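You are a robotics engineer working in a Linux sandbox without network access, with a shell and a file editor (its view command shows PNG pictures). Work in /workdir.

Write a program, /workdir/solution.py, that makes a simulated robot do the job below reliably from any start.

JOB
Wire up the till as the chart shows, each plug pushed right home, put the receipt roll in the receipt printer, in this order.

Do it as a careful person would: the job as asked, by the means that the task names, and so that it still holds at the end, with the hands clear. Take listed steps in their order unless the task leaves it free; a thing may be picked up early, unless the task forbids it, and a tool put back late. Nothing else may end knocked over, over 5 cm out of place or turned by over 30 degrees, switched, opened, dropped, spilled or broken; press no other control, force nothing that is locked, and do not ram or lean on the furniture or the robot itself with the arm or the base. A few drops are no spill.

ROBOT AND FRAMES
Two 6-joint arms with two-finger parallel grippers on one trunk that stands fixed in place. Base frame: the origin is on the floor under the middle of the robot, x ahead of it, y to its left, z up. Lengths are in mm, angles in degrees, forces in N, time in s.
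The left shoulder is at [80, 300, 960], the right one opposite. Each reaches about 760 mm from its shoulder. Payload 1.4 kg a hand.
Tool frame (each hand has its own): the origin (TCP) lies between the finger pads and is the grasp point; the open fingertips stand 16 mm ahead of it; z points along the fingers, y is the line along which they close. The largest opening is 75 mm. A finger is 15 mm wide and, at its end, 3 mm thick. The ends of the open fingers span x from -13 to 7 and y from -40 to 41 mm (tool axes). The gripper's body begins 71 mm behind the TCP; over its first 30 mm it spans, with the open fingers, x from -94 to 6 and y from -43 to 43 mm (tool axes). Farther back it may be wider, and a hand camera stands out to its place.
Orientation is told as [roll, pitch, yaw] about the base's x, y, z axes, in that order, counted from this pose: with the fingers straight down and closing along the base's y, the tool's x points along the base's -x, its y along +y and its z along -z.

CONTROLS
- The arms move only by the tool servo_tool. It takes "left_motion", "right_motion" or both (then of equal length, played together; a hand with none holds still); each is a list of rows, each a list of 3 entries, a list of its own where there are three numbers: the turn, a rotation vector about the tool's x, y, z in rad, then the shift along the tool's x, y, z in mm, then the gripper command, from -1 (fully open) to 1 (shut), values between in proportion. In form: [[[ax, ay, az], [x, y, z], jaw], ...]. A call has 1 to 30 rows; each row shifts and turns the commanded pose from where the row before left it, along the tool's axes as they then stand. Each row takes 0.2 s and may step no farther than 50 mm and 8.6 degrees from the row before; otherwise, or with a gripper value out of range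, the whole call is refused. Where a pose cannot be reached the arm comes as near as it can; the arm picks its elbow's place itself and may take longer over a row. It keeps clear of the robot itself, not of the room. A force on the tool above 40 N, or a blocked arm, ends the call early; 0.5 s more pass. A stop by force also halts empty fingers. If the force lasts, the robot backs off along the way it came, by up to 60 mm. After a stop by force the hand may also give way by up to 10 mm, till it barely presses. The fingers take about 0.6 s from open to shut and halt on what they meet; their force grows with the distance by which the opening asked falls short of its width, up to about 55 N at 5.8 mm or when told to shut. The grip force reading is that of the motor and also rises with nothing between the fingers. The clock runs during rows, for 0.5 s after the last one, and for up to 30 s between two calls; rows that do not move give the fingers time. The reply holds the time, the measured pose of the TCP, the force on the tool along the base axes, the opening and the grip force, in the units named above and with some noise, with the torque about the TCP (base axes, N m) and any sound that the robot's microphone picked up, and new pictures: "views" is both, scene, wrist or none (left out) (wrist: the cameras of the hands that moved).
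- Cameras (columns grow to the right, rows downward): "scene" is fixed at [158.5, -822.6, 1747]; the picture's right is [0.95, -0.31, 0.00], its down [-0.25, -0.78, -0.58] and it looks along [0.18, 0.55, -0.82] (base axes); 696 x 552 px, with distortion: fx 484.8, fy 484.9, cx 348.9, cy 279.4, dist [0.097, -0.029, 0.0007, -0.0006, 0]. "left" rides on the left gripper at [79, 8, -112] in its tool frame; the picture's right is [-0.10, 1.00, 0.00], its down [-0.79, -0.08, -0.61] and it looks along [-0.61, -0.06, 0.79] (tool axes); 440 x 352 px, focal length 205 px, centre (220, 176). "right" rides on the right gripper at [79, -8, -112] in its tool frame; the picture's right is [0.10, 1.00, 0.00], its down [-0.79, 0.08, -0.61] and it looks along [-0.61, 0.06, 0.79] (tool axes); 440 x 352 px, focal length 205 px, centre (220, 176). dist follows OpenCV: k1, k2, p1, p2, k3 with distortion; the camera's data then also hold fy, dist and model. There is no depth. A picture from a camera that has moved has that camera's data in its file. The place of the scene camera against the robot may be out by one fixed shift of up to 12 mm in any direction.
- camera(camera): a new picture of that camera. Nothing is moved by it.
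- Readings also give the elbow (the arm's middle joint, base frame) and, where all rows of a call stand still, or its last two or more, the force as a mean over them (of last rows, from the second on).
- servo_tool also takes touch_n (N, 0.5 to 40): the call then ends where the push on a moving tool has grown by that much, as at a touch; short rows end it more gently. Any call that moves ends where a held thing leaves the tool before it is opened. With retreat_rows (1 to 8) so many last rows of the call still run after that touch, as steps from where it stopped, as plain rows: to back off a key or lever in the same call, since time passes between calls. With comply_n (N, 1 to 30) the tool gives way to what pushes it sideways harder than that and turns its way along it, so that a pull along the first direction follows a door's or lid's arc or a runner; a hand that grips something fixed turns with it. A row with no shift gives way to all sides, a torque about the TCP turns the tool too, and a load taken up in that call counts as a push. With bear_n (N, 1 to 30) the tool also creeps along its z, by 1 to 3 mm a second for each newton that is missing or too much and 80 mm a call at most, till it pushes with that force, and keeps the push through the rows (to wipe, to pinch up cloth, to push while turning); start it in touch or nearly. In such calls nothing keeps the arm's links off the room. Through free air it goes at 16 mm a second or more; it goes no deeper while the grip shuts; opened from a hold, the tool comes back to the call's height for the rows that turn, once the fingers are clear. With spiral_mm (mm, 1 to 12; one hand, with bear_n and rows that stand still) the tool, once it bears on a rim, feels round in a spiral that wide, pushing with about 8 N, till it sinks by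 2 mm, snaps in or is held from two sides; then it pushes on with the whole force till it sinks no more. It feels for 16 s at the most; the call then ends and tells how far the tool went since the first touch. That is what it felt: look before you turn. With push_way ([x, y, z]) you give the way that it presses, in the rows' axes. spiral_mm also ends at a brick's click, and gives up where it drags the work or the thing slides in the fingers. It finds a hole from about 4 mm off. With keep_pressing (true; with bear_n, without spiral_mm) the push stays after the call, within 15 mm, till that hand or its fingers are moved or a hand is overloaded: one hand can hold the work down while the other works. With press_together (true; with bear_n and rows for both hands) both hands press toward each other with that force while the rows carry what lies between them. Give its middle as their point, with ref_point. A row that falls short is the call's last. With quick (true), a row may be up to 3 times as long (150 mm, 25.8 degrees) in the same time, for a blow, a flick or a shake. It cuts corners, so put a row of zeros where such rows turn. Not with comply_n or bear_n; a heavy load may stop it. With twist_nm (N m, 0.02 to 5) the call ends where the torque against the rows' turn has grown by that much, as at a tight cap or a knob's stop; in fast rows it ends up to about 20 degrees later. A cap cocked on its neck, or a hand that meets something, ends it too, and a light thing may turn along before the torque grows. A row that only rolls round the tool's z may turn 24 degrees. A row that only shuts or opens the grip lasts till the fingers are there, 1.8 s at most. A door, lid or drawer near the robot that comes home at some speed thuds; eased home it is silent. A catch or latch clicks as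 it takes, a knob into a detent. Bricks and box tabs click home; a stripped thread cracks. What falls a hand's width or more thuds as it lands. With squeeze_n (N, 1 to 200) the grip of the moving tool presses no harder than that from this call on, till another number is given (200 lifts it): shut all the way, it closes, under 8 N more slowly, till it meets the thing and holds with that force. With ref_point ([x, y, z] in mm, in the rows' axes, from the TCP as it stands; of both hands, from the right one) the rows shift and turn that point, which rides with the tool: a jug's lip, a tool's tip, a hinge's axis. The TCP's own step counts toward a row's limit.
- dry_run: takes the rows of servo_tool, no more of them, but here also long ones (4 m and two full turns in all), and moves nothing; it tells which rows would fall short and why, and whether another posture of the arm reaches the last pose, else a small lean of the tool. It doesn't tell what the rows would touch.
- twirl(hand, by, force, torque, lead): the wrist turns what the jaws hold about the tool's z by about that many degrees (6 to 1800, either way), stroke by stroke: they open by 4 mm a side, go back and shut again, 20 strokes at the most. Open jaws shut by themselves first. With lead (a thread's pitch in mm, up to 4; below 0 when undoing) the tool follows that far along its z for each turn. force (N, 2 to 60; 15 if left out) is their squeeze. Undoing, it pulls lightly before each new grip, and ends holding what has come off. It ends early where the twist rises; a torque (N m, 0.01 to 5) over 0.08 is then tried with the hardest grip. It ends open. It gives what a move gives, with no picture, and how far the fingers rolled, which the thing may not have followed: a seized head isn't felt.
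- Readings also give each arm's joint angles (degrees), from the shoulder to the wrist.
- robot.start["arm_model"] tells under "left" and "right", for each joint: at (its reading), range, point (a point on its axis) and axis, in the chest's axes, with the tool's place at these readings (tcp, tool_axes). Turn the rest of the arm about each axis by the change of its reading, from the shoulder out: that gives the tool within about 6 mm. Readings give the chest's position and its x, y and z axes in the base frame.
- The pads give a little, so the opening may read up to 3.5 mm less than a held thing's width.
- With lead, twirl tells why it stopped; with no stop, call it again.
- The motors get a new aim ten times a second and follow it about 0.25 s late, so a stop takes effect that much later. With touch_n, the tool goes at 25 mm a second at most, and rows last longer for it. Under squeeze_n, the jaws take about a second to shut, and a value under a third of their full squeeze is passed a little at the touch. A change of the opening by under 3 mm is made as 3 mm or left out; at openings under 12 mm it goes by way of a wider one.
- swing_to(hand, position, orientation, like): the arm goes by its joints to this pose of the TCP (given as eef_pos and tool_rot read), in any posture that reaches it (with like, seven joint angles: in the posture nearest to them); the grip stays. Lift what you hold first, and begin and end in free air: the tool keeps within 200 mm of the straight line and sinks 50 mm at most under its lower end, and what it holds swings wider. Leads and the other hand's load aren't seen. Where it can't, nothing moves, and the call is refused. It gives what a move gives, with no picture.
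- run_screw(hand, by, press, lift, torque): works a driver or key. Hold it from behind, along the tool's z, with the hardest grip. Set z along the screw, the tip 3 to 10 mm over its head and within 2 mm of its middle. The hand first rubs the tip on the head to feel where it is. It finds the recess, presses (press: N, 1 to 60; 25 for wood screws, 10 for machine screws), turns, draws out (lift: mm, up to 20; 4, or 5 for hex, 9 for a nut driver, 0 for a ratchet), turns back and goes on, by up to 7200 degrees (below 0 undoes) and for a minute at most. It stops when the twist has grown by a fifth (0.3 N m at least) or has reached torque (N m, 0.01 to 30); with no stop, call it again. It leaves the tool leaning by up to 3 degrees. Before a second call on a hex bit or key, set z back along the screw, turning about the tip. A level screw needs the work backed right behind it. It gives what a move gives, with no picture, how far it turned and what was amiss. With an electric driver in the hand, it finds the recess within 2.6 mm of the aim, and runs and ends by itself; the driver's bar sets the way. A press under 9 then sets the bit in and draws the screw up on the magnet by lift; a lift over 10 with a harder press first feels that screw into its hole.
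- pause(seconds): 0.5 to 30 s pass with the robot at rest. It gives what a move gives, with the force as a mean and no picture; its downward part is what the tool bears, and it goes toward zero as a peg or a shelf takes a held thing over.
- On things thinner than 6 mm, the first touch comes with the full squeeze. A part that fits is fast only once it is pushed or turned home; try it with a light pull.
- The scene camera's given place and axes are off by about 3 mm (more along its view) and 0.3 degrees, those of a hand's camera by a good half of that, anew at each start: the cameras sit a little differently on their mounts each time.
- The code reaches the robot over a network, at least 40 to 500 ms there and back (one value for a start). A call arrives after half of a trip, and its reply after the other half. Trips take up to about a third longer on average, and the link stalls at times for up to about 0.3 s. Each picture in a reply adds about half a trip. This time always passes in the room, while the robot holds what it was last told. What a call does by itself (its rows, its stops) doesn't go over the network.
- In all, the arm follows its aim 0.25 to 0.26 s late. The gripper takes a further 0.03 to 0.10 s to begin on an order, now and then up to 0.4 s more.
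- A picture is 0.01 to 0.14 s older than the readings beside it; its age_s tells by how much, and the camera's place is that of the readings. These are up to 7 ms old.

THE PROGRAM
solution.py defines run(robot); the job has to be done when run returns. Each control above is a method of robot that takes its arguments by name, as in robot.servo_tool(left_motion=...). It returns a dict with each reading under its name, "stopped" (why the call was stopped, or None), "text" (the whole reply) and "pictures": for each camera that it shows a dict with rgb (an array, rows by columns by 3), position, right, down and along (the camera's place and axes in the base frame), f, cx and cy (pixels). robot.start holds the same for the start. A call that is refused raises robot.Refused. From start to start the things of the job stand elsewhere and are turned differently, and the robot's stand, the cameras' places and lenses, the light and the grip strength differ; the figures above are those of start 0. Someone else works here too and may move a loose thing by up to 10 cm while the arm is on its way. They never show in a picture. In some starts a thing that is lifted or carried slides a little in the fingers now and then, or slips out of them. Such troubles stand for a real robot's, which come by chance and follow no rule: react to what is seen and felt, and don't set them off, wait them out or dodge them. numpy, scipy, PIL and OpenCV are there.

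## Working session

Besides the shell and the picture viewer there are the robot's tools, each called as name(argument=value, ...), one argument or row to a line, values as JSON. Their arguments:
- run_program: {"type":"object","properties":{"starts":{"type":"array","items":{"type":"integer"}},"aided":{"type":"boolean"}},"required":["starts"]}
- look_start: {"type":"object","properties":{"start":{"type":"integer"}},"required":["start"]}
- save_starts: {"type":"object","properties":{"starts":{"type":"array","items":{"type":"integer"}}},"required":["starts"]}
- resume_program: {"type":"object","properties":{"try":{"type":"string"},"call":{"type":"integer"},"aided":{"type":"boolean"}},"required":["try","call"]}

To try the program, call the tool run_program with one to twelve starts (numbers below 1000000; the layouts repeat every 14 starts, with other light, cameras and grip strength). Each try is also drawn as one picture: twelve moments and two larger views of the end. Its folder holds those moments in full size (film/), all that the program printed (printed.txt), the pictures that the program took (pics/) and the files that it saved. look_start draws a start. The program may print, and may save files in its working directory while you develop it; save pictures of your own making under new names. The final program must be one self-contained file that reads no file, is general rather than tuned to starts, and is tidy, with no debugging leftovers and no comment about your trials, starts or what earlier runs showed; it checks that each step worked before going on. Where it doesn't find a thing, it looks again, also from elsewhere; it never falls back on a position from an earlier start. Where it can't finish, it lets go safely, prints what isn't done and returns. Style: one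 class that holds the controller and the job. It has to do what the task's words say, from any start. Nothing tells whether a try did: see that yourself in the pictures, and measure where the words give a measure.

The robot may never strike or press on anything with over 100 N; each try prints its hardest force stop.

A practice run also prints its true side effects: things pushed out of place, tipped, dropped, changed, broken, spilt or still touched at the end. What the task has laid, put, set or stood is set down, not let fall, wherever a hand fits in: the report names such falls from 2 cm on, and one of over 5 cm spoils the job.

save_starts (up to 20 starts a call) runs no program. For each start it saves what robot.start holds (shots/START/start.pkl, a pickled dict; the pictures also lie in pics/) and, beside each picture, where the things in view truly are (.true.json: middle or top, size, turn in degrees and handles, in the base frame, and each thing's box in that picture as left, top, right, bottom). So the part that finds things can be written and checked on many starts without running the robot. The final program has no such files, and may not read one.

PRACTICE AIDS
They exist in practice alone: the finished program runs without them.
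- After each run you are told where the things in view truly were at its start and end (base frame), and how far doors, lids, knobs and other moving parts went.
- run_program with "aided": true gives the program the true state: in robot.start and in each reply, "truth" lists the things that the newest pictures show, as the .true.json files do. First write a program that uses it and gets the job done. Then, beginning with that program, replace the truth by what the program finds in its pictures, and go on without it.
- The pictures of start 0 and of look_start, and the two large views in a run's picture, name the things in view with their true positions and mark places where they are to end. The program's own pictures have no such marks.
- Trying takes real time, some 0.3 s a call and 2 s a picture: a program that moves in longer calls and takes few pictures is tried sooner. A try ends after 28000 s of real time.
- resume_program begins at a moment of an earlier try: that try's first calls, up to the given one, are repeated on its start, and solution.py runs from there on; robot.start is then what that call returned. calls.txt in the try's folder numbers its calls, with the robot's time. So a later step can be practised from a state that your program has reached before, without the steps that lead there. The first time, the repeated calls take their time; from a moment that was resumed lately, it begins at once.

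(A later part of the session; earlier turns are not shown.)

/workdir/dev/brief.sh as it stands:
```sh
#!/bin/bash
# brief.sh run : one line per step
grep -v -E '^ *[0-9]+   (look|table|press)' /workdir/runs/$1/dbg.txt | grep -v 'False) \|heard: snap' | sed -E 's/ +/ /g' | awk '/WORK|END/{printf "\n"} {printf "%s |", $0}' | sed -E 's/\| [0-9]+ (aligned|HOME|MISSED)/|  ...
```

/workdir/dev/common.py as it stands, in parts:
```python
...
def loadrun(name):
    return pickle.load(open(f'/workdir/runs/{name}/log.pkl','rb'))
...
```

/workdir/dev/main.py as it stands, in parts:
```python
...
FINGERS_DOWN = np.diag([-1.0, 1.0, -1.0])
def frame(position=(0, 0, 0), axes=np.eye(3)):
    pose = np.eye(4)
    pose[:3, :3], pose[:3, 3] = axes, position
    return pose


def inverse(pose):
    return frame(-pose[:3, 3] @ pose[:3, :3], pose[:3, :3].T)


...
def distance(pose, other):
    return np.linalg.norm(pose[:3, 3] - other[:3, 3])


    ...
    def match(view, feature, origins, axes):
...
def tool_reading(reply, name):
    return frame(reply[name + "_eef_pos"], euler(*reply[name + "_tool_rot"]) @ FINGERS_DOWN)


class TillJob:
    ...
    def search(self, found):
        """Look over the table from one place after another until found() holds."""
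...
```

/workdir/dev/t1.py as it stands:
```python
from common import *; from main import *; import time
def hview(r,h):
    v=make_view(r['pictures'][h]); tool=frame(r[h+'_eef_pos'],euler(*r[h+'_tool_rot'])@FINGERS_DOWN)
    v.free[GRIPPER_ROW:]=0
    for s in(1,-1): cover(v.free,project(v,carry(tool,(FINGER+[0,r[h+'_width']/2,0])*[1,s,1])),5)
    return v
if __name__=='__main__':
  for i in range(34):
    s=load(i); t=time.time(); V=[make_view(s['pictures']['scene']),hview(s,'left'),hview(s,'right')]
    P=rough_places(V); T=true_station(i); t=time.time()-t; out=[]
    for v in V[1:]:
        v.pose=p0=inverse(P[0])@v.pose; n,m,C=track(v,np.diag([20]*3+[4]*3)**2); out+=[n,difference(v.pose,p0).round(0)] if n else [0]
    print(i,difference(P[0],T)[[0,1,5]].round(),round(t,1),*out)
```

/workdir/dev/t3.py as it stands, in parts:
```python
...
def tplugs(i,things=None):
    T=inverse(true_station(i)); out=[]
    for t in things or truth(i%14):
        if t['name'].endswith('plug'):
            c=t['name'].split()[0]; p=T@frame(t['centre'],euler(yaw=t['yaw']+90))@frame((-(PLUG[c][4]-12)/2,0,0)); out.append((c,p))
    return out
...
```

View /workdir/pics/show.png

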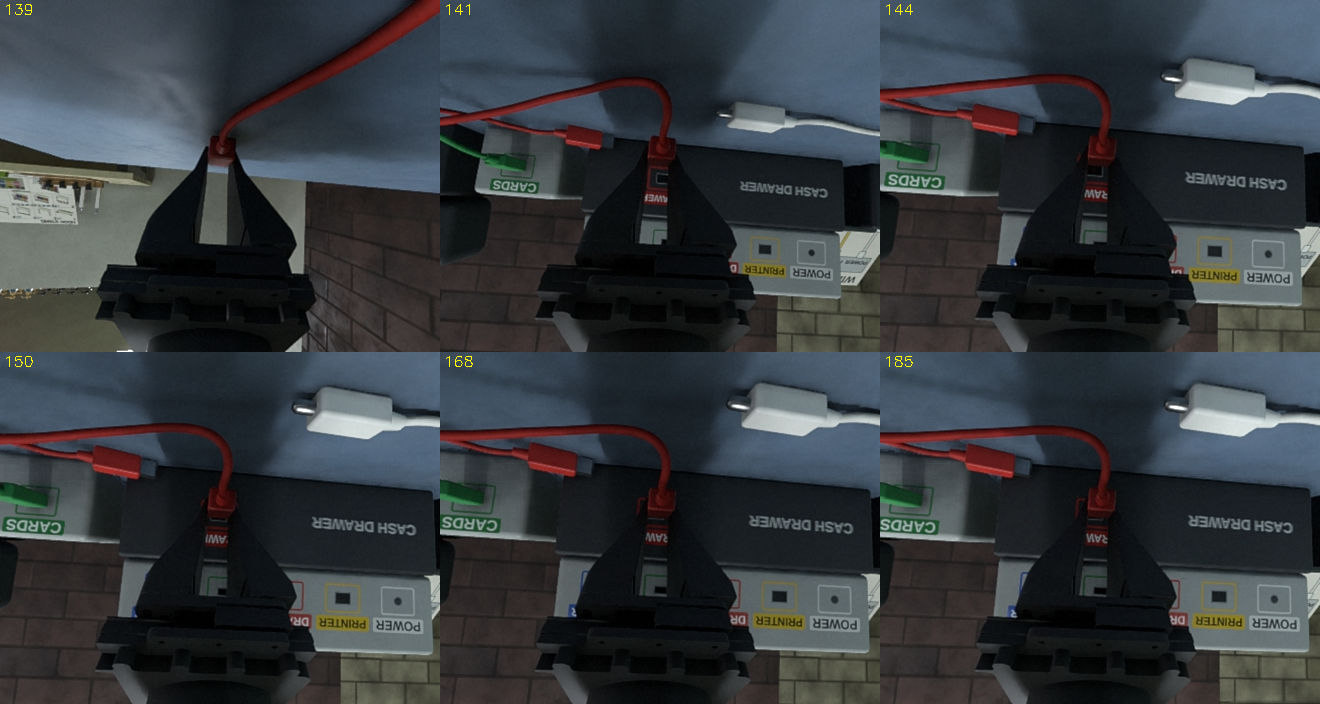

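```bash
cd /workdir && cat > dev/ins.sh <<'E'
#!/bin/bash
# ins.sh run : one line per insertion attempt
awk '/aligned/{printf "\n%s %s %s %s |",$1,$3,$4,$5} /press [0-9]/{printf " %d:%s %s %s",$3,$4,$5,$6} /blocked/{printf " BLK"} /passed its limit/{printf " F40"} /heard/{match($0,/heard: [a-z, ]*/); printf " <%s>",substr($0,RSTART+7,RLENGTH-7)} /HOME|MISSED/{printf " %s %s %s",$2,$3,$4}' /workdir/runs/$1/dbg.txt | sed -E 's/\.[0-9]\]/&/g' | cut -c1-${2:-220}; echo
E
chmod +x dev/ins.sh; dev/ins.sh 011_start3; dev/ins.sh 011_start8
```

```text
47 [-4.3 -0.2 0.1] | 1:[2.2 -0.7 1.7] 8:[2.6 0.6 -2.2] 15:[5.2 -1.0 -0.1] <snap> 20:[11.0 0.2 0.1] HOME card reader
82 [-3.8 0.3 -0.2] | 1:[1.7 -1.2 4.0] 8:[1.9 -1.1 4.1] 15:[1.8 -1.4 3.9] 20:[2.0 -1.0 3.7] 24:[1.7 -0.9 3.9] MISSED scanner 
99 [-4.3 -0.5 -0.0] | 1:[1.4 -0.2 3.8] 8:[1.5 -0.1 3.5] 15:[1.6 0.1 3.0] 20:[1.6 -0.2 2.7] MISSED scanner 
112 [-4.5 0.8 -0.9] | 1:[2.3 1.2 1.6] 8:[3.8 1.4 0.2] 15:[5.5 1.3 0.0] <snap> 20:[10.8 1.5 0.3] HOME scanner 
153 [-4.8 -0.5 -0.1] | 1:[1.9 -0.6 2.1] 8:[5.0 -1.7 -0.5] 15:[7.3 -1.4 -0.4] 20:[7.5 -1.6 -0.5] 24:[8.1 -1.9 -0.6] 28:[8.2 -1.9 -0.5] 28:[8.1 -2.0 -0.4] MISSED cash drawer
168 [-5.3 0.5 -0.0] | 1:[1.7 0.2 1.8] 8:[4.8 -0.6 -0.6] 15:[7.7 -0.9 -0.7] 20:[8.0 -0.9 -0.9] 24:[8.2 -0.9 -0.9] 28:[8.3 -0.8 -0.9] F40 28:[9.5 -1.4 1.2] MISSED cash drawer
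185 [-4.8 0.8 -0.7] | 1:[2.2 3.4 2.7] 8:[2.6 3.6 -0.0] 15:[2.7 3.5 -0.3] 20:[2.7 3.5 -0.7] 24:[2.5 3.2 -1.3] BLK 28:[2.9 3.3 -0.7] BLK 28:[3.0 3.0 -0.6] MISSED cash drawer
216 [-4.3 -1.2 0.8] | 1:[-0.8 -1.0 3.2] 8:[2.0 -0.5 4.7] MISSED cash drawer
229 [-4.3 -1.5 -1.5] | 1:[2.4 0.2 3.5] 8:[2.7 0.0 3.2] 15:[2.9 -0.9 2.8] 20:[3.1 -1.0 2.6] 24:[3.8 -1.1 2.0] 28:[6.6 -2.0 0.5] 28:[9.2 -1.8 -0.0] MISSED cash drawer
251 [-3.6 1.4 1.4] | 1:[2.5 2.8 5.7] 8:[2.8 2.6 2.6] 15:[2.8 2.5 2.5] 20:[2.8 2.4 2.1] 24:[2.8 2.4 2.0] 28:[3.0 2.2 1.8] 28:[3.0 2.2 1.6] MISSED cash drawer
309 [-3.8 0.5 -0.3] | 1:[0.4 1.3 1.6] 8:[2.3 3.4 -0.9] 15:[7.3 2.8 -0.7] <snap> 20:[13.4 3.6 -0.7] HOME receipt printer
403 [-4.2 -0.1 0.5] | 1:[-2.8 -2.0 -2.0] 8:[1.6 -1.7 -0.3] 15:[4.6 0.5 -0.4] 20:[6.0 -1.1 -0.5] <snap> 24:[10.0 -0.7 -0.4] HOME till SCANNER
471 [-5.1 -0.1 -0.0] | 1:[1.3 -0.1 4.0] 8:[1.8 -1.8 -1.8] 15:[1.8 -1.9 -1.9] 20:[1.8 -1.8 -1.8] MISSED till CARDS
486 [-4.5 -0.1 -0.1] | 1:[2.6 1.2 4.0] 8:[2.9 1.1 2.4] 15:[2.7 0.9 -1.1] 20:[2.9 0.8 -1.5] 24:[3.2 0.5 -1.5] 28:[3.5 0.9 -1.0] 28:[3.7 0.4 -0.4] MISSED till CARDS
504 [-4.1 1.4 -1.4] | 1:[1.7 0.9 2.1] 8:[3.2 1.2 -0.3] 15:[3.3 1.1 -0.1] 20:[3.5 1.0 -0.2] 24:[3.6 1.1 -0.1] 28:[3.9 1.3 0.2] 28:[4.7 0.9 0.9] MISSED till CARDS
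525 [-4.1 -1.0 0.7] | 1:[-0.2 -2.0 3.4] 8:[3.4 -1.1 5.7] MISSED till CARDS
548 [-3.4 -1.6 -0.7] | 1:[-0.1 -2.2 1.8] 8:[4.8 -1.3 2.2] 15:[5.4 -0.9 2.0] 20:[5.4 0.1 2.0] 24:[6.0 -1.1 1.9] 28:[6.2 -1.1 2.1] 28:[6.2 -0.4 2.5] MISSED till CARDS
564 [-4.3 0.7 0.8] | 1:[-1.4 -1.0 0.3] 8:[4.6 1.1 5.4] MISSED till CARDS
634 [-3.0 0.1 0.1] | 1:[1.6 -0.6 2.8] 8:[2.5 -2.2 0.4] 15:[5.6 -1.1 0.4] <snap> 20:[10.4 -0.9 1.0] HOME till CARDS
728 [-4.4 -0.3 0.0] | 1:[3.6 -1.3 6.7] 8:[4.0 -1.6 4.4] MISSED till POWER
752 [-3.6 0.3 -0.2] | 1:[3.0 0.7 3.4] 8:[4.5 -0.3 1.9] 15:[4.4 -0.1 0.6] 20:[9.6 1.2 -1.1] <snap> 24:[13.5 1.0 -1.0] HOME till POWER
798 [-4.0 -0.1 -0.3] | 1:[2.5 5.9 -2.4] 8:[2.7 4.9 -5.2] MISSED till PRINTER
825 [-4.0 0.5 -1.0] | 1:[-0.0 3.2 -0.2] 8:[2.0 3.9 0.7] 15:[2.0 4.0 0.5] 20:[2.2 3.9 0.5] 24:[2.4 3.8 0.2] 28:[4.5 2.3 1.3] 28:[10.6 1.8 1.0] MISSED till PRINTER
853 [-3.8 1.0 -0.9] | 1:[1.8 1.5 3.5] 8:[4.2 0.9 1.0] 15:[7.9 1.2 1.1] 20:[9.3 1.2 1.2] 24:[9.7 1.2 1.2] 28:[10.4 1.0 0.8] 28:[10.6 0.9 0.7] MISSED till PRINTER
887 [-3.6 -1.7 0.8] | 1:[1.8 0.8 1.6] 8:[4.9 1.1 0.2] 15:[7.5 0.6 -0.0] 20:[9.2 1.1 -0.1] 24:[10.3 1.1 -0.4] <snap> 28:[13.0 0.9 0.1] HOME till PRINTER


47 [-3.2 -0.3 -0.1] | 1:[2.0 -0.0 3.2] 8:[2.4 -0.0 1.9] 15:[2.5 0.3 1.5] 20:[2.5 -0.0 0.6] 24:[2.4 -1.6 0.2] BLK 28:[3.2 -0.1 1.3] BLK 28:[3.6 -0.1 1.7] MISSED card reader
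64 [-4.3 0.2 0.3] | 1:[2.4 -0.1 3.1] 8:[3.3 1.1 1.9] 15:[5.1 0.6 0.5] 20:[7.3 0.8 0.3] <snap> 24:[11.7 0.9 0.5] HOME card reader
103 [-3.6 0.1 0.3] | 1:[0.1 0.6 2.6] 8:[0.7 0.8 0.5] 15:[2.6 -0.0 0.3] 20:[4.9 1.1 0.4] <snap> 24:[9.5 0.6 0.5] HOME scanner 
144 [-4.4 0.2 -0.3] | 1:[0.6 1.1 2.1] 8:[2.8 1.7 -0.4] 15:[6.6 0.9 -0.3] 20:[9.1 1.5 -0.6] <snap> 24:[13.4 1.8 -0.4] HOME receipt printer
187 [-3.1 0.1 0.4] | 1:[-0.9 1.2 1.8] 8:[0.4 0.4 -1.0] 15:[1.4 0.4 -0.3] 20:[3.9 -2.0 -0.4] 24:[5.7 0.5 -0.6] <snap> 28:[9.8 0.4 -0.4] HOME power supply
228 [-3.9 -0.3 -0.1] | 1:[0.3 1.5 3.1] 8:[0.7 0.9 2.2] 15:[0.5 1.6 1.0] 20:[0.8 1.2 0.9] MISSED cash drawer
248 [-4.1 0.4 -0.4] | 1:[0.5 1.8 1.6] 8:[0.8 1.5 0.2] 15:[0.6 1.5 0.1] 20:[1.0 1.0 0.3] MISSED cash drawer
267 [-3.5 1.5 -0.7] | 1:[0.1 1.2 1.7] 8:[0.5 0.9 1.4] 15:[0.4 1.2 -0.5] 20:[0.8 0.7 -0.4] MISSED cash drawer
293 [-4.9 -1.6 -0.1] | 1:[0.7 -0.7 3.5] 8:[1.8 -1.4 1.7] 15:[1.8 -1.5 1.6] 20:[1.7 -1.3 1.8] MISSED cash drawer
310 [-4.0 -1.5 -0.6] | 1:[1.2 -0.5 2.6] 8:[1.9 -0.8 1.8] 15:[2.0 -0.8 1.4] 20:[2.1 -0.8 1.3] 24:[2.2 -1.0 1.3] BLK 28:[3.2 -0.9 3.2] F40 28:[3.2 -1.1 3.0] MISSED cash drawer
327 [-5.1 1.0 0.8] | 1:[0.2 1.5 4.2] 8:[0.3 1.5 4.3] MISSED cash drawer
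374 [-4.8 0.3 -0.1] | 1:[1.5 -0.8 -0.2] 8:[3.7 -0.7 -0.0] 15:[5.0 -0.9 -0.2] 20:[6.1 -0.9 -0.1] <snap> 24:[10.1 -0.7 -0.2] HOME till CARDS
409 [-5.6 -0.2 -0.3] | 1:[2.1 0.4 2.2] 8:[5.6 -0.5 -0.3] 15:[9.3 0.1 -0.5] <snap> 20:[14.8 0.8 -0.2] HOME till PRINTER <pop>
460 [-4.1 -0.2 -0.5] | 1:[3.3 2.9 7.4] 8:[3.7 2.7 6.1] MISSED till DRAWER
477 [-3.7 0.0 -0.1] | 1:[2.8 -0.3 2.2] 8:[6.9 -0.3 -0.1] 15:[10.7 -0.4 -0.1] 20:[12.1 -0.7 -0.2] 24:[14.4 -0.6 -0.3] 28:[14.4 -0.7 -0.4] 28:[14.7 -0.9 -0.7] MISSED till DRAWER
503 [-4.1 0.7 -1.2] | 1:[4.2 3.0 6.8] 8:[4.3 3.2 5.0] MISSED till DRAWER
521 [-4.0 -0.8 1.3] | 1:[-1.1 -1.4 3.0] 8:[3.2 -1.7 5.8] MISSED till DRAWER
536 [-3.2 -1.1 -1.1] | 1:[1.7 -0.9 1.0] 8:[7.2 -0.8 -0.4] 15:[11.3 -1.0 -0.1] 20:[12.6 -1.4 -0.2] 24:[14.5 -1.2 -0.1] 28:[14.6 -1.2 -0.1] 28:[14.8 -1.1 -0.4] MISSED till DRAWER
568 [-3.3 0.7 1.2] | 1:[-2.0 0.0 1.9] 8:[3.0 1.8 5.3] MISSED till DRAWER
601 [-4.1 -0.3 -0.0] | 1:[-0.3 4.6 0.1] 8:[4.6 2.1 5.7] MISSED till POWER
621 [-4.6 -0.1 -0.5] | 1:[3.6 0.4 3.1] 8:[5.4 0.4 3.2] 15:[5.2 0.3 1.7] 20:[5.2 2.9 -5.1] MISSED till POWER
639 [-2.4 1.4 -1.2] | 1:[2.8 0.8 2.9] 8:[6.6 0.5 -1.0] 15:[8.9 0.2 -1.0] <snap> 20:[13.8 -0.1 -1.2] HOME till POWER F40 F40 <pop> F40 F40 <pop>
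719 [-3.9 -0.5 0.1] | 1:[3.3 0.7 4.4] 8:[3.3 0.5 -0.8] 15:[3.3 0.3 -1.2] 20:[3.3 0.4 -1.3] 24:[3.4 0.2 -2.0] BLK 28:[4.5 -0.2 -0.4] BLK 28:[4.1 -0.6 -0.4] MISSED till SCANNER
745 [-4.0 -0.0 0.4] | 1:[-4.2 -1.0 -3.8] 8:[2.0 1.1 0.5] 15:[3.4 -0.3 -0.7] 20:[7.7 -1.0 -0.3] <snap> 24:[11.7 0.4 -0.7] HOME till SCANNER
```

```bash
cd /workdir && cat dev/t3.py | head -12; python - <<'E'
import sys; sys.path.insert(0,'dev')
from common import *
L=loadrun('011_start3')
for nm,k,r in L:
    if nm=='view' and k['n'] in (150,):
        for t in r['truth']['things'] if isinstance(r['truth'],dict) else r['truth']: print(t)
        print(r['text'][:1500])
E
awk '$1>=477 && $1<=492' runs/011_start8/dbg.txt | cut -c1-200
```

```text
from t1 import *
def tplugs(i,things=None):
    T=inverse(true_station(i)); out=[]
    for t in things or truth(i%14):
        if t['name'].endswith('plug'):
            c=t['name'].split()[0]; p=T@frame(t['centre'],euler(yaw=t['yaw']+90))@frame((-(PLUG[c][4]-12)/2,0,0)); out.append((c,p))
    return out
if __name__=='__main__':
  ims=[]; RR=[]; st=[]; tt=0
  for i in range(34):
    s=load(i); T=true_station(i); tp=tplugs(i)
    for h in('left','right'):
{'name': 'white lead', 'centre': [395.0, 59.0, 743.0], 'corners': [[391.0, 206.0, 748.0], [391.0, 206.0, 748.0], [405.0, -88.0, 746.0], [405.0, -88.0, 746.0]], 'top_z': 748.0}
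{'name': 'white plug', 'centre': [404.0, -112.0, 746.0], 'size': [13.0, 13.0, 52.0], 'yaw': 177.0, 'tilt': 90, 'foot_top_z': [740.0, 753.0]}
{'name': 'white plug', 'centre': [395.0, 229.0, 747.0], 'size': [13.0, 13.0, 52.0], 'yaw': -9.0, 'tilt': 88, 'foot_top_z': [740.0, 754.0]}
{'name': 'yellow lead', 'centre': [382.0, 196.0, 743.0], 'corners': [[362.0, 346.0, 747.0], [362.0, 346.0, 747.0], [390.0, 46.0, 748.0], [390.0, 46.0, 748.0]], 'top_z': 748.0}
{'name': 'yellow plug', 'centre': [390.0, 20.0, 748.0], 'size': [16.0, 14.0, 55.0], 'yaw': -179.0, 'tilt': 88, 'foot_top_z': [740.0, 755.0]}
{'name': 'yellow plug', 'centre': [357.0, 371.0, 747.0], 'size': [16.0, 14.0, 55.0], 'yaw': 10.0, 'tilt': 90, 'foot_top_z': [740.0, 754.0]}
{'name': 'red lead', 'centre': [422.0, -255.0, 762.0], 'corners': [[410.0, -163.0, 767.0], [400.0, -319.0, 767.0], [445.0, -313.0, 749.0], [435.0, -162.0, 778.0]], 'top_z': 778.0}
{'name': 'red plug', 'centre': [482.0, -240.0, 748.0], 'size': [16.0, 14.0, 55.0], 'yaw': 154.0, 'tilt': 90, 'foot_top_z': [740.0, 756.0]}
{'name': 'red plug', 'centre': [460.0, -162.0, 779.0], 'size': [16.0, 14.0, 55.0], 'yaw': -90.0, 'tilt': 90, 'foot_top_z': [772.0, 786.0]}
{'name': 'green lead', 'centre': [333.0, -284.0, 751.0], 'corners': [[289.0, -180.0, 745.0], [272.0, -268.0, 742.0], [388.0, -320.0, 759.0], [455.0, -305.0, 780.0]], 'top_z': 780.0}
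{'name': 'green plug', 'centre': [293.0, -157.0, 745.0], 'size': [17.0, 11.0, 51.0], 'yaw': -8.0, 'tilt': 90, 'foot_top_z': [740.0, 751.0]}
{'name': 'green plug', 'centre': [478.0, -305.0, 780.0], 'size': [17.0, 11.0, 51.0], 'yaw': -90.0, 'tilt': 90, 'foot_top_z': [774.0, 786.0]}
{'name': 'blue lead', 'centre': [400.0, -380.0, 758.0], 'corners': [[400.0, -313.0, 764.0], [353.0, -443.0, 744.0], [350.0, -458.0, 745.0], [455.0, -415.0, 779.0]], 'top_z': 779.0}
{'name': 'blue plug', 'centre': [479.0, -415.0, 780.0], 'size': [17.0, 11.0, 51.0], 'yaw': -90.0, 'tilt': 90, 'foot_top_z': [774.0, 786.0]}
{'name': 'blue plug', 'centre': [343.0, -480.0, 745.0], 'size': [17.0, 11.0, 51.0], 'yaw': 163.0, 'tilt': 90, 'foot_top_z': [740.0, 751.0]}
{'name': 'receipt roll', 'centre': [450.0, 325.0, 769.0], 'size': [47.0, 47.0, 57.0], 'yaw': 0.0, 'tilt': 90, 'foot_top_z': [745.0, 792.0]}
time: 365.9
left_eef_pos: [283.4, 378.9, 938.8]
left_tool_rot: [-0.1, -0.7, -0.5]
left_force: [1.6, 0.6, 0.1]
left_mean force: [2.51, -0.21, -0.19]
left_moment: [0.04, -0.02, 0.08]
left_width: 3.0
left_finger_force: 0.0
left_joint angles: [-16.6, 1.7, 0.0, 112.2, 65.5, 89.7, -17.1]
left_elbow: [86.1, 308.1, 1224.0]
right_eef_pos: [461.8, -160.4, 785.2]
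right_tool_rot: [-0.8, -45.6, 2.0]
right_force: [0.0, -1.2, -4.1]
right_mean force: [-0.39, -0.32, -3.98]
right_moment: [-0.02, 0.13, 0.04]
right_width: 15.0
right_finger_force: 52.3
right_joint angles: [23.9, 28.4, 0.0, 129.8, -21.5, 106.2, 15.7]
right_elbow: [193.0, -241.1, 1192.1]
right joints allow a turn about the tool's z of: [100.0, -140.0]
chest position: [0.1, 0.0, 960.0]
chest axes: [[1.0, 0.0, 0.0], [0.0, 1.0, 0.0], [0.0, 0.0, 1.0]]
 477   aligned [-3.7 0.0 -0.1]
 478   press 1.50 [2.8 -0.3 2.2]
 479   press 8 [6.9 -0.3 -0.1]
 480   press 15 [10.7 -0.4 -0.1]
 481   press 20 [12.1 -0.7 -0.2]
 482   press 24 [14.4 -0.6 -0.3]
 483   press 28 [14.4 -0.7 -0.4]
 484   press 28 [14.7 -0.9 -0.7]
 484 MISSED till DRAWER
 485   press -1.50 [12.1 1.9 0.2]
 486   press -4 [11.9 2.0 0.2]
 487   press -7 [10.7 2.0 0.3]
 488   press -11 [-10.9 -1.2 -11.0]
 492   look r marks 7 [-43.6 -102.9 105.7 -0.0 -41.1 -0.5] corr [0.8 -2.1 -0.5] held 0.31 [6.8 -0.6 -10.9 0.1 -5.8 0.1]
```

```bash
cd /workdir && cat > dev/tcpx.py <<'E'
import sys,re; sys.path.insert(0,'/workdir/dev')
from main import *
from common import loadrun,true_station
from t3 import tplugs
np.set_printoptions(precision=1,suppress=True,linewidth=200)
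run=sys.argv[1]; st=int(run.split('start')[1]); L=loadrun(run)
ends={int(l.split()[0]):' '.join(l.split()[1:]) for l in open(f'/workdir/runs/{run}/dbg.txt') if re.search('HOME|MISSED',l)}
n=0; last=None
def h6(T): return np.r_[T[:3,3],Rotation.from_matrix((T@frame(axes=FINGERS_DOWN))[:3,:3]).as_euler('xyz',degrees=True)]
for nm,k,r in L:
    if nm=='view': last=(k,r)
    elif nm not in('start','drive'):
        n+=1
        if n in ends:
            k0,r0=last; a=k0['arm']
            H=k0['hand']@inverse(tool_reading(r0,a))@tool_reading(r,a)
            s=''
            if 'truth' in r0:
                tp=[p for c,p in tplugs(st,r0['truth']) if c==k0['held'][0]]
                if tp:
                    p=min(tp,key=lambda p:distance(p,k0['hand'])); s='true plug-hand %s est %s'%(p[:3,3]-k0['hand'][:3,3],(k0['pose']@k0['held'][1])[:3,3]-k0['hand'][:3,3])
            print(n,ends[n].ljust(24),h6(H),s)
E
cd dev; OMP_NUM_THREADS=1 python tcpx.py 011_start3; OMP_NUM_THREADS=1 python tcpx.py 011_start8
```

```text
51 HOME card reader         [ -16.  -305.5   49.9   -0.1  -47.2    0.1] true plug-hand [ 1.   0.2 -9.4] est [  2.9   0.5 -10.1]
87 MISSED scanner           [ -26.1 -416.5   53.8   -0.1  -45.8   -0.1] true plug-hand [ 1.9  0.2 -9.8] est [ 3.7  0.7 -9.7]
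103 MISSED scanner           [ -26.1 -415.9   52.7    0.3  -46.    -0.3] true plug-hand [ 2.  -0.2 -9.5] est [ 3.7  0.7 -9.9]
116 HOME scanner             [ -17.  -414.3   49.7   -0.7  -46.4    0.4] true plug-hand [ 1.  -0.4 -9.5] est [ 3.7  0.6 -9.4]
160 MISSED cash drawer       [ -21.5 -162.5   47.    -0.4  -46.5   -0.2] true plug-hand [-1.  -0.2 -7.7] est [ 2.5  0.5 -7.4]
175 MISSED cash drawer       [ -20.2 -161.6   48.8   -0.3  -47.1   -0.3] true plug-hand [-1.6  1.1 -7.9] est [ 2.5  0.5 -7.9]
192 MISSED cash drawer       [ -26.5 -157.8   47.8    0.4  -45.7    0.5] true plug-hand [-1.   1.6 -7.9] est [ 2.6  0.4 -7.8]
218 MISSED cash drawer       [ -27.8 -161.6   53.     0.7  -47.5   -0.4] true plug-hand [-1.1  1.3 -8.4] est [ 2.7  1.4 -8.8]
236 MISSED cash drawer       [ -20.4 -162.9   47.8    0.2  -46.9    0. ] true plug-hand [-1.1 -0.  -8.3] est [ 2.5  0.6 -7.9]
258 MISSED cash drawer       [ -26.5 -159.3   50.4    0.2  -45.8    0.5] true plug-hand [-1.9  0.9 -7.7] est [ 2.5  1.1 -8.3]
313 HOME receipt printer     [-15.5 133.7  48.   -0.2 -47.    0.4] true plug-hand [ 0.4 -0.2 -9.4] est [ 1.8 -0.  -9.1]
408 HOME till SCANNER        [ -18.7 -200.9  113.9    0.9  -47.3   -0.8] true plug-hand [  3.2  -0.1 -11.3] est [  4.5   0.5 -11.5]
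475 MISSED till CARDS        [ -20.4 -152.6  119.5   -0.2  -46.9    0.7] true plug-hand [ -3.8   0.7 -17.7] est [ -1.5   0.7 -17.9]
493 MISSED till CARDS        [ -18.7 -151.   120.5    0.1  -47.7    1.1] true plug-hand [ -3.7   0.8 -17.1] est [ -1.4   0.7 -17.7]
511 MISSED till CARDS        [ -17.7 -149.8  121.9   -0.7  -47.9    1.6] true plug-hand [ -4.4   0.3 -16.7] est [ -1.4   0.5 -17.7]
527 MISSED till CARDS        [ -19.5 -151.   126.9    0.9  -48.9   -0.8] true plug-hand [ -5.    0.5 -15.6] est [ -1.5  -0.2 -18.5]
555 MISSED till CARDS        [ -16.6 -150.6  123.5    0.2  -48.3   -0. ] true plug-hand [ -5.2   0.1 -15.3] est [ -1.5  -0.1 -18.3]
566 MISSED till CARDS        [ -18.4 -149.3  124.4    1.1  -49.7   -1.1] true plug-hand [ -5.4   0.7 -15.4] est [ -1.4   0.3 -16.6]
638 HOME till CARDS          [ -16.9 -151.5  118.2    1.1  -48.4   -0.9] true plug-hand [  0.8   0.7 -14.2] est [  3.    0.4 -14.4]
730 MISSED till POWER        [-26.   -2.  117.9  -0.8 -40.8   0.6] true plug-hand [ 1.6  0.4 -9.2] est [  4.8  -0.2 -10.8]
757 HOME till POWER          [-17.    1.1 112.2  -0.5 -41.2   0.7] true plug-hand [  1.8  -0.5 -10. ] est [  5.4  -0.4 -10.7]
800 MISSED till PRINTER      [-26.9 -44.7 113.6   1.  -47.7  -0.7] true plug-hand [  0.5  -0.3 -15.5] est [  2.9  -0.4 -15.6]
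832 MISSED till PRINTER      [-19.3 -48.  119.2  -0.7 -48.7   0.7] true plug-hand [  0.6   0.1 -15.6] est [  2.8  -0.3 -15.7]
860 MISSED till PRINTER      [-19.  -48.7 119.   -0.1 -47.4  -0.1] true plug-hand [  0.6  -0.2 -15.5] est [  2.7  -0.4 -15.4]
893 HOME till PRINTER        [-17.  -48.9 118.1  -0.4 -48.2   0.4] true plug-hand [  0.1  -0.5 -15.8] est [  2.8  -0.5 -15.8]
54 MISSED card reader       [ -23.9 -305.7   52.8    0.3  -45.7   -0.8] true plug-hand [  1.    0.4 -10.9] est [  3.6   0.9 -10.9]
69 HOME card reader         [ -16.  -305.3   51.3   -0.   -46.9    0.3] true plug-hand [  0.6   0.9 -10.2] est [  3.6   1.1 -11. ]
108 HOME scanner             [ -19.5 -414.9   50.2   -0.5  -46.9    0.5] true plug-hand [  4.2   0.5 -10.8] est [  4.6   0.5 -10.3]
149 HOME receipt printer     [-16.8 129.7  48.8  -0.5 -47.1   0.4] true plug-hand [  1.8   1.7 -10.4] est [  2.9   1.5 -10.3]
193 HOME power supply        [-19.  233.   39.   -0.4 -47.3  -0.2] true plug-hand [  2.7   2.  -11. ] est [  3.5   1.8 -10.4]
232 MISSED cash drawer       [ -30.  -159.6   54.4   -0.5  -40.5    0.9] true plug-hand [  1.6   0.8 -13.7] est [  3.7   0.9 -13.4]
252 MISSED cash drawer       [ -29.7 -159.8   53.9   -0.2  -40.9    0. ] true plug-hand [  2.3   2.3 -14. ] est [  3.9   1.1 -13.4]
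271 MISSED cash drawer       [ -30.1 -160.5   53.    -0.8  -40.8    1. ] true plug-hand [  2.7   0.5 -14. ] est [  3.8   0.9 -13.4]
297 MISSED cash drawer       [ -29.2 -162.1   55.2   -0.3  -41.1    0.2] true plug-hand [  2.6   1.9 -14.1] est [  3.8   0.9 -13.4]
317 MISSED cash drawer       [ -27.7 -161.7   56.3   -0.2  -41.4    0.1] true plug-hand [  2.    2.3 -14.4] est [  3.8   0.9 -13.6]
329 MISSED cash drawer       [ -30.4 -159.6   58.    -0.2  -40.9    0.5] true plug-hand [  1.6   1.  -13.5] est [  3.7   1.  -13.8]
379 HOME till CARDS          [ -19.1 -151.5  113.4   -0.1  -46.3    0.7] true plug-hand [  3.7   0.6 -11.4] est [  5.2   0.9 -10.7]
413 HOME till PRINTER        [-16.  -50.4 112.2   0.6 -47.1  -0.4] true plug-hand [-0.   1.3 -9.6] est [ 3.6  1.  -9.7]
462 MISSED till DRAWER       [-29.  -96.5 120.5   0.3 -41.5  -0.2] true plug-hand [  1.4   0.9 -10.5] est [  5.7  -0.7 -11.3]
484 MISSED till DRAWER       [ -17.9 -101.6  113.6   -0.6  -40.7    0.8] true plug-hand [  0.7   1.2 -11. ] est [  5.7   0.4 -11. ]
505 MISSED till DRAWER       [-28.1 -97.9 119.1  -0.2 -41.3  -0. ] true plug-hand [  1.    0.9 -10.6] est [  5.8   0.4 -11. ]
523 MISSED till DRAWER       [ -29.6 -102.3  119.7    0.4  -42.1   -0.1] true plug-hand [  1.3   0.9 -10.3] est [  5.8   0.5 -11.4]
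543 MISSED till DRAWER       [ -17.8 -102.2  113.7   -0.7  -41.1    0.9] true plug-hand [  0.3   1.8 -11. ] est [  5.8   0.4 -10.9]
570 MISSED till DRAWER       [-30.  -98.6 118.7   0.8 -42.6  -0.9] true plug-hand [  1.3   0.9 -10.3] est [  5.8   0.5 -11.3]
603 MISSED till POWER        [-24.7   0.8 119.7   0.1 -47.6  -0.2] true plug-hand [ -0.2   1.1 -10.6] est [  4.4   0.5 -11.6]
625 MISSED till POWER        [-24.1   2.1 109.5   0.7 -46.5  -0.9] true plug-hand [ -0.3   1.2 -11.4] est [  4.4   0.3 -12. ]
643 HOME till POWER          [-16.1  -1.3 112.8  -1.  -47.7   0.6] true plug-hand [ -0.4   0.7 -11.2] est [  4.4   0.4 -11.9]
726 MISSED till SCANNER      [ -22.9 -201.7  114.4   -0.1  -39.8    1. ] true plug-hand [ -0.4   0.8 -11.7] est [  3.2   1.  -11.3]
750 HOME till SCANNER        [ -15.8 -200.6  114.2   -0.1  -42.1    0.1] true plug-hand [ -0.3   0.4 -11.5] est [  3.3   1.1 -12.5]
```

```bash
cd /workdir && cat > dev/jump.py <<'E'
import sys,re; sys.path.insert(0,'/workdir/dev')
from main import *
from common import loadrun
np.set_printoptions(precision=2,suppress=True,linewidth=220,sign=' ',floatmode='fixed')
for run in sys.argv[1:]:
    L=loadrun(run); T=open(f'/workdir/runs/{run}/dbg.txt').read().split('\n')
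    firsts={int(l.split()[0]):l.split('1.50')[1] for l in T if 'press 1.50' in l}
    for nm,k,r in L:
        if nm=='drive' and k['n'] in firsts:
            print(k['n'],k['arm'][0],'gap0',k['a0']-k['q0'],'moved',k['q']-k['q0'],'gap1',k['a']-k['q'],firsts[k['n']])
E
cd dev; OMP_NUM_THREADS=1 python jump.py 011_start3 | head -16; python - <<'E'
from common import *
L=loadrun('011_start3')
for nm,k,r in L:
    if nm=='drive' and 143<=k['n']<=154: print(k['n'],k['rows'],'q',k['q'],'gap',k['a']-k['q'],'mv',k['q']-k['q0'])
print(k['slack'] if 'slack' in k else [k for nm,k,r in L if nm=='drive'][-1]['slack'])
E
```

```text
48 r gap0 [-0.06  0.93 -0.52 -0.82  0.56  0.64] moved [ 0.01  0.66 -0.98 -0.39  0.15  0.10] gap1 [-0.00  0.62 -0.84 -1.13  0.44  0.58]  [2.2 -0.7 1.7]
83 r gap0 [ 0.25 -1.71 -0.81 -0.76  0.42 -0.37] moved [ 0.03  0.00 -1.07  0.54 -0.06  0.03] gap1 [ 0.41 -1.04 -0.84 -0.50  0.40  0.47]  [1.7 -1.2 4.0]
100 r gap0 [-0.21 -1.56 -0.80  0.63  0.31 -0.66] moved [ 0.29  0.05 -0.72 -0.09  0.02  0.13] gap1 [ 0.33  0.10 -1.19 -0.10  0.27  0.44]  [1.4 -0.2 3.8]
113 r gap0 [ 0.60 -2.09  0.75  0.97  0.85  0.59] moved [ 0.33  0.47 -1.23  0.23 -0.03 -0.05] gap1 [ 0.48  0.39 -0.73 -0.00  0.48  0.32]  [2.3 1.2 1.6]
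154 r gap0 [ 0.25 -1.37  0.46  0.80 -0.44 -0.34] moved [-0.31  0.49 -1.31  0.42  0.12  0.10] gap1 [-0.33  0.84 -1.09 -0.32 -0.38 -0.45]  [1.9 -0.6 2.1]
169 r gap0 [-0.21 -1.68  0.69 -1.20 -0.38 -0.20] moved [-0.39  0.60 -1.21  0.07 -0.01  0.00] gap1 [-0.31  0.75 -1.17  0.09 -0.38 -0.39]  [1.7 0.2 1.8]
186 r gap0 [-0.02  0.69  0.83 -0.37  0.22 -0.32] moved [-0.06  0.38 -1.70  0.99 -0.01  0.00] gap1 [-0.29  0.77 -1.06 -0.19 -0.43 -0.43]  [2.2 3.4 2.7]
217 r gap0 [ 0.06  0.26  0.91  0.89 -0.59 -0.57] moved [-0.17  0.05  0.05 -1.09 -0.08 -0.10] gap1 [-0.15  0.59 -0.35  0.79 -1.02 -0.58]  [-0.8 -1.0 3.2]
230 r gap0 [ 0.16 -0.91 -0.73  1.15 -1.22  0.40] moved [-0.12  0.06 -0.98 -0.03  0.08 -0.13] gap1 [-0.07  0.02 -0.96  0.47 -1.00 -0.46]  [2.4 0.2 3.5]
252 r gap0 [ 0.31 -0.26 -0.96  2.18 -0.04  0.57] moved [-0.20  0.05 -0.94  0.08 -0.15 -0.09] gap1 [-0.20  0.09 -1.10  0.66 -0.46 -0.23]  [2.5 2.8 5.7]
310 l gap0 [ 0.95 -1.94  0.94  1.21  0.66  1.02] moved [-0.35  0.17 -0.77  0.37 -0.04 -0.19] gap1 [ 0.20  0.13 -0.49 -0.01 -0.05  0.09]  [0.4 1.3 1.6]
404 r gap0 [ 0.13  1.14 -1.97  2.18 -0.82  0.48] moved [-0.15  0.62 -0.21 -0.24  0.31  0.07] gap1 [ 0.12  1.12 -1.38  0.13 -0.66  0.38]  [-2.8 -2.0 -2.0]
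472 r gap0 [-0.15 -1.23 -1.54  2.64 -0.81 -0.40] moved [-0.49  0.37 -1.38  0.57 -0.39 -0.12] gap1 [-0.14  1.23 -1.69  0.65 -0.51 -0.77]  [1.3 -0.1 4.0]
487 r gap0 [ 0.23  1.18  0.61  1.31  0.25 -0.88] moved [-0.31  0.46 -1.22 -0.05 -0.18 -0.05] gap1 [-0.15  1.15 -0.75  0.27 -0.52 -0.82]  [2.6 1.2 4.0]
505 r gap0 [-0.11  1.48 -1.42  1.73 -0.90 -1.06] moved [-0.42  0.29 -0.97  0.05 -0.23 -0.54] gap1 [-0.08  1.48 -1.39  0.59 -0.62 -0.64]  [1.7 0.9 2.1]
526 r gap0 [ 0.44  0.99 -0.97  2.18 -0.70  0.58] moved [-0.29  0.03 -0.22 -0.54  0.10  0.06] gap1 [-0.12  1.33 -1.62  0.77 -0.57  0.29]  [-0.2 -2.0 3.4]
143 1 q [ 24.56  29.13 131.21 -23.45 106.99  16.27] gap [-0.18  1.07 -1.21  0.87  0.76  0.76] mv [ 0.05  0.2  -0.84  0.39  0.59  0.54]
144 0 q [ 24.55  29.14 131.19 -23.44 106.99  16.26] gap [-0.17  1.06 -1.19  0.86  0.76  0.76] mv [-0.01  0.01 -0.02  0.01 -0.   -0.01]
145 2 q [ 24.46  28.31 129.52 -21.35 106.74  15.81] gap [-0.69 -1.6  -0.83  0.53 -0.9  -0.8 ] mv [-0.09 -0.83 -1.66  2.08 -0.25 -0.45]
146 1 q [ 23.56  28.39 129.62 -21.35 105.87  15.58] gap [-0.35  1.03  1.02 -0.83 -0.57 -0.71] mv [-0.9   0.07  0.1   0.   -0.87 -0.24]
147 1 q [ 23.7   28.4  129.69 -21.39 106.03  15.76] gap [ 0.05  1.14  1.05 -1.    0.8   0.55] mv [ 0.14  0.02  0.07 -0.04  0.16  0.18]
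148 1 q [ 23.83  28.55 129.92 -21.51 106.18  15.63] gap [ 0.13  1.1   0.85 -1.06  0.81 -0.57] mv [ 0.12  0.15  0.23 -0.12  0.14 -0.13]
149 1 q [ 23.87  28.44 129.84 -21.53 106.2   15.75] gap [ 0.17 -1.73 -1.15 -1.09  0.79  0.39] mv [ 0.04 -0.11 -0.08 -0.02  0.03  0.12]
150 0 q [ 23.87  28.43 129.78 -21.45 106.2   15.75] gap [ 0.17 -1.72 -1.09 -1.16  0.79  0.39] mv [ 0.   -0.01 -0.06  0.07  0.    0.  ]
151 1 q [ 23.94  28.52 129.61 -21.35 106.28  15.73] gap [ 0.21  1.02 -1.33  0.71  0.83  0.42] mv [ 0.07  0.09 -0.17  0.1   0.08 -0.01]
152 1 q [ 23.96  28.66 129.14 -21.4  106.45  15.79] gap [ 0.22  0.97 -1.1  -0.88  0.71  0.39] mv [ 0.02  0.14 -0.47 -0.05  0.17  0.05]
153 1 q [ 23.95  28.51 129.63 -21.58 106.27  15.61] gap [ 0.25 -1.37  0.46  0.8  -0.44 -0.34] mv [-0.01 -0.15  0.49 -0.18 -0.17 -0.17]
154 5 q [ 23.64  29.   128.32 -21.16 106.39  15.71] gap [-0.33  0.84 -1.09 -0.32 -0.38 -0.45] mv [-0.31  0.49 -1.31  0.42  0.12  0.1 ]
[[-0.63 -1.12 -1.34  1.45 -1.35 -1.18]
 [ 0.04  0.77  0.09  1.33  0.02  0.45]]
```

```bash
cd /workdir && dev/brief.sh 011_start8 420 | sed -E 's/\| aligned [^|]*\| MISSED [^|]*/ M/g' | cut -c1-400
```

```text
 21 WORK card reader ('(-195 -95 5 / 93)', True) (3.5, 'right', (47, 0, 0, 22, 0, 0)) | 34 picked (-196 -96 6 / 93) w 16.00  | aligned [-3.2 -0.3 -0.1] | 53 !! ['stopped in row 10 (right hand): the arm was blocked; the commanded pose is now the measured one'] | 54 !! ['stopped in row 10 (right hand): the arm was blocked; the commanded pose is now the measured one'] | MISSED card reader | aligned [
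 74 WORK scanner ('(-134 -112 5 / 93)', True) (5.0, 'right', (47, 0, 0, 22, 0, 0)) | 86 picked (-135 -113 6 / 93) w 15.80  | aligned [-3.6 0.1 0.3] | HOME scanner |
 114 WORK receipt printer ('(-106 311 7 / 85)', True) (3.5, 'left', (47, 0, 0, 22, 0, 0)) | 127 picked (-110 309 6 / 87) w 15.20  | aligned [-4.4 0.2 -0.3] | HOME receipt printer |
 156 WORK power supply ('(-191 365 6 / 86)', True) (2.1, 'left', (47, 0, 0, 22, 0, 0)) | 169 picked (-197 362 6 / 92) w 12.00  | aligned [-3.1 0.1 0.4] | HOME power supply |
 199 WORK cash drawer ('(-44 -119 7 / 93)', True) (12.5, 'right', (41, -9, 0, 22, 0, 0)) | 208 picked (-45 -116 8 / 92) w 14.80   M M M M| aligned [-4.0 -1.5 -0.6] | 316 !! ['stopped in row 10 (right hand): the arm was blocked (hand on so
 338 WORK cash drawer ('(-63 -142 7 / 23)', True) (7.3, 'right', (47, 0, 0, 22, 0, 0)) | 340 SETBACK a red plug is not where it was [25.8, 37.6] |
 342 WORK cash drawer ('(-64 -142 7 / 23)', True) (8.5, 'right', (47, 0, 0, 22, 0, 0)) | 344 SETBACK a red plug is not where it was [25.8, 38.0] |
 346 WORK cash drawer ('(-64 -142 7 / 23)', True) (9.9, 'right', (47, -9, 0, 22, 0, 0)) | 348 SETBACK a red plug is not where it was [25.8, 38.2] |
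 350 WORK cash drawer ('(-63 -142 7 / 24)', True) (9.1, 'right', (47, 0, 0, 12, 0, 0)) | 352 SETBACK a red plug is not where it was [25.8, 28.4] |
 354 WORK till SCANNER ('(-83 -526 6 / -17)', True) (5.5, 'right', (47, 0, 0, 22, 0, 0)) | 356 SETBACK a blue plug is not where it was [25.8, 38.8] |
 356 WORK till CARDS ('(-179 -525 7 / -77)', True) (6.3, 'right', (47, 0, 0, 22, 0, 0)) | 366 picked (-177 -525 7 / -76) w 16.00  | aligned [-4.8 0.3 -0.1] | HOME till CARDS |
 384 WORK till PRINTER ('(-127 -80 7 / -51)', True) (8.0, 'right', (47, 0, 0, 22, 0, 0)) | 398 picked (-126 -82 8 / -53) w 15.20  | aligned [-5.6 -0.2 -0.3] | HOME till PRINTER |
 418 WORK till DRAWER ('(-65 -410 7 / -54)', True) (13.2, 'right', (41, 0, 0, 12, -4, 0)) | 435 picked (-65 -411 8 / -56) w 15.20  | 437 !! ['heard: pop']  M M M M M| aligned [-3.3 0.7 1.2] | M
 577 WORK till POWER ('(-183 2 6 / -80)', True) (11.8, 'left', (47, 0, 0, 22, 0, 0)) | 588 picked (-184 -0 7 / -84) w 12.00   M M| aligned [-2.4 1.4 -1.2] | HOME till POWER |
 649 WORK till DRAWER ('(-31 -161 6 / 53)', True) (19.0, 'right', (47, -9, -12, 22, 0, 0)) | 664 !! ['stopped in row 3 (right hand): the force on the tool passed its limit at 50 N (the readings are from after the stop); the commanded pose is now the measured one'] | 668 SETBACK the fingers missed a red plug [25.8, 13.0] | 669 !! ['stopped in row 2 (right hand): the force on the tool passed its lim
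 670 WORK cash drawer ('(-32 -163 7 / 55)', True) None | 670 SETBACK a red plug lies out of reach [25.8, 27.0] |
 670 WORK till DRAWER ('(-32 -163 7 / 55)', True) (17.2, 'right', (47, -9, 12, 22, 0, 0)) | 672 SETBACK a red plug is not where it was [25.8, 38.0] |
 672 WORK till SCANNER ('(-159 -291 5 / -124)', True) None | 672 SHIFT right (20, 0, 180, 22, 0, 0) (-130 -321 6 / -94) | 674 SETBACK a blue plug is not where it was [25.8, 38.0] |
 676 WORK till DRAWER ('(-32 -163 7 / 55)', True) (11.0, 'right', (47, -9, 0, 22, 0, 0)) | 678 SETBACK a red plug is not where it was [25.8, 38.0] | 679 !! ['heard: pop'] |
 680 WORK cash drawer ('(-32 -163 7 / 55)', True) None | 680 SETBACK a red plug lies out of reach [25.8, 3.6] |
 680 WORK till DRAWER ('(-87 -116 7 / -32)', True) (7.1, 'right', (47, 0, 0, 22, 0, 0)) | 682 SETBACK a red plug is not where it was [25.8, 37.6] |
 682 WORK till SCANNER ('(-49 -52 5 / 103)', True) None | 682 SHIFT left (20, 26, 180, 22, 0, 4.5) (-130 -142 6 / 103) | 687 !! ['stopped in row 4 (left hand): the force on the tool passed its limit at 49 N (the readings are from after the stop); the commanded pose is now the measured one'] | 689 !! ['heard: pop', 'stopped in row 3 (left hand): the force on the tool passed its limit at 70 N (the r
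 695 WORK till SCANNER ('(-149 -329 5 / -102)', True) (9.1, 'right', (41, 0, 12, 22, 0, 0)) | 707 picked (-150 -330 6 / -102) w 16.00  | aligned [-3.9 -0.5 0.1] | 725 !! ['stopped in row 10 (right hand): the arm was blocked; the commanded pose is now the measured one'] | 726 !! ['stopped in row 10 (right hand): the arm was blocked; the commanded pose is now the measured one'] | MISSED till SCANNER
 755 WORK till DRAWER ('(-27 -245 7 / 30)', True) (14.6, 'right', (47, 0, 0, 12, 0, 0)) | 769 SETBACK the fingers missed a red plug [38.8, 19.2] |
 771 WORK till DRAWER ('(-23 -244 9 / 15)', True) (7.1, 'right', (47, 0, 0, 22, 0, 0)) | 773 SETBACK a red plug is not where it was [38.8, 38.2] |
 775 WORK till DRAWER ('(-23 -244 9 / 15)', True) (10.9, 'right', (47, 0, 0, 12, 0, 0)) | 777 SETBACK a red plug is not where it was [38.8, 27.6] |
 778 END 1554.60 real 1220 cpu 90 {'cash drawer': 8.0, 'red': 15, 'till SCANNER': 4.0, 'blue': 3, 'till DRAWER': 8} |
```

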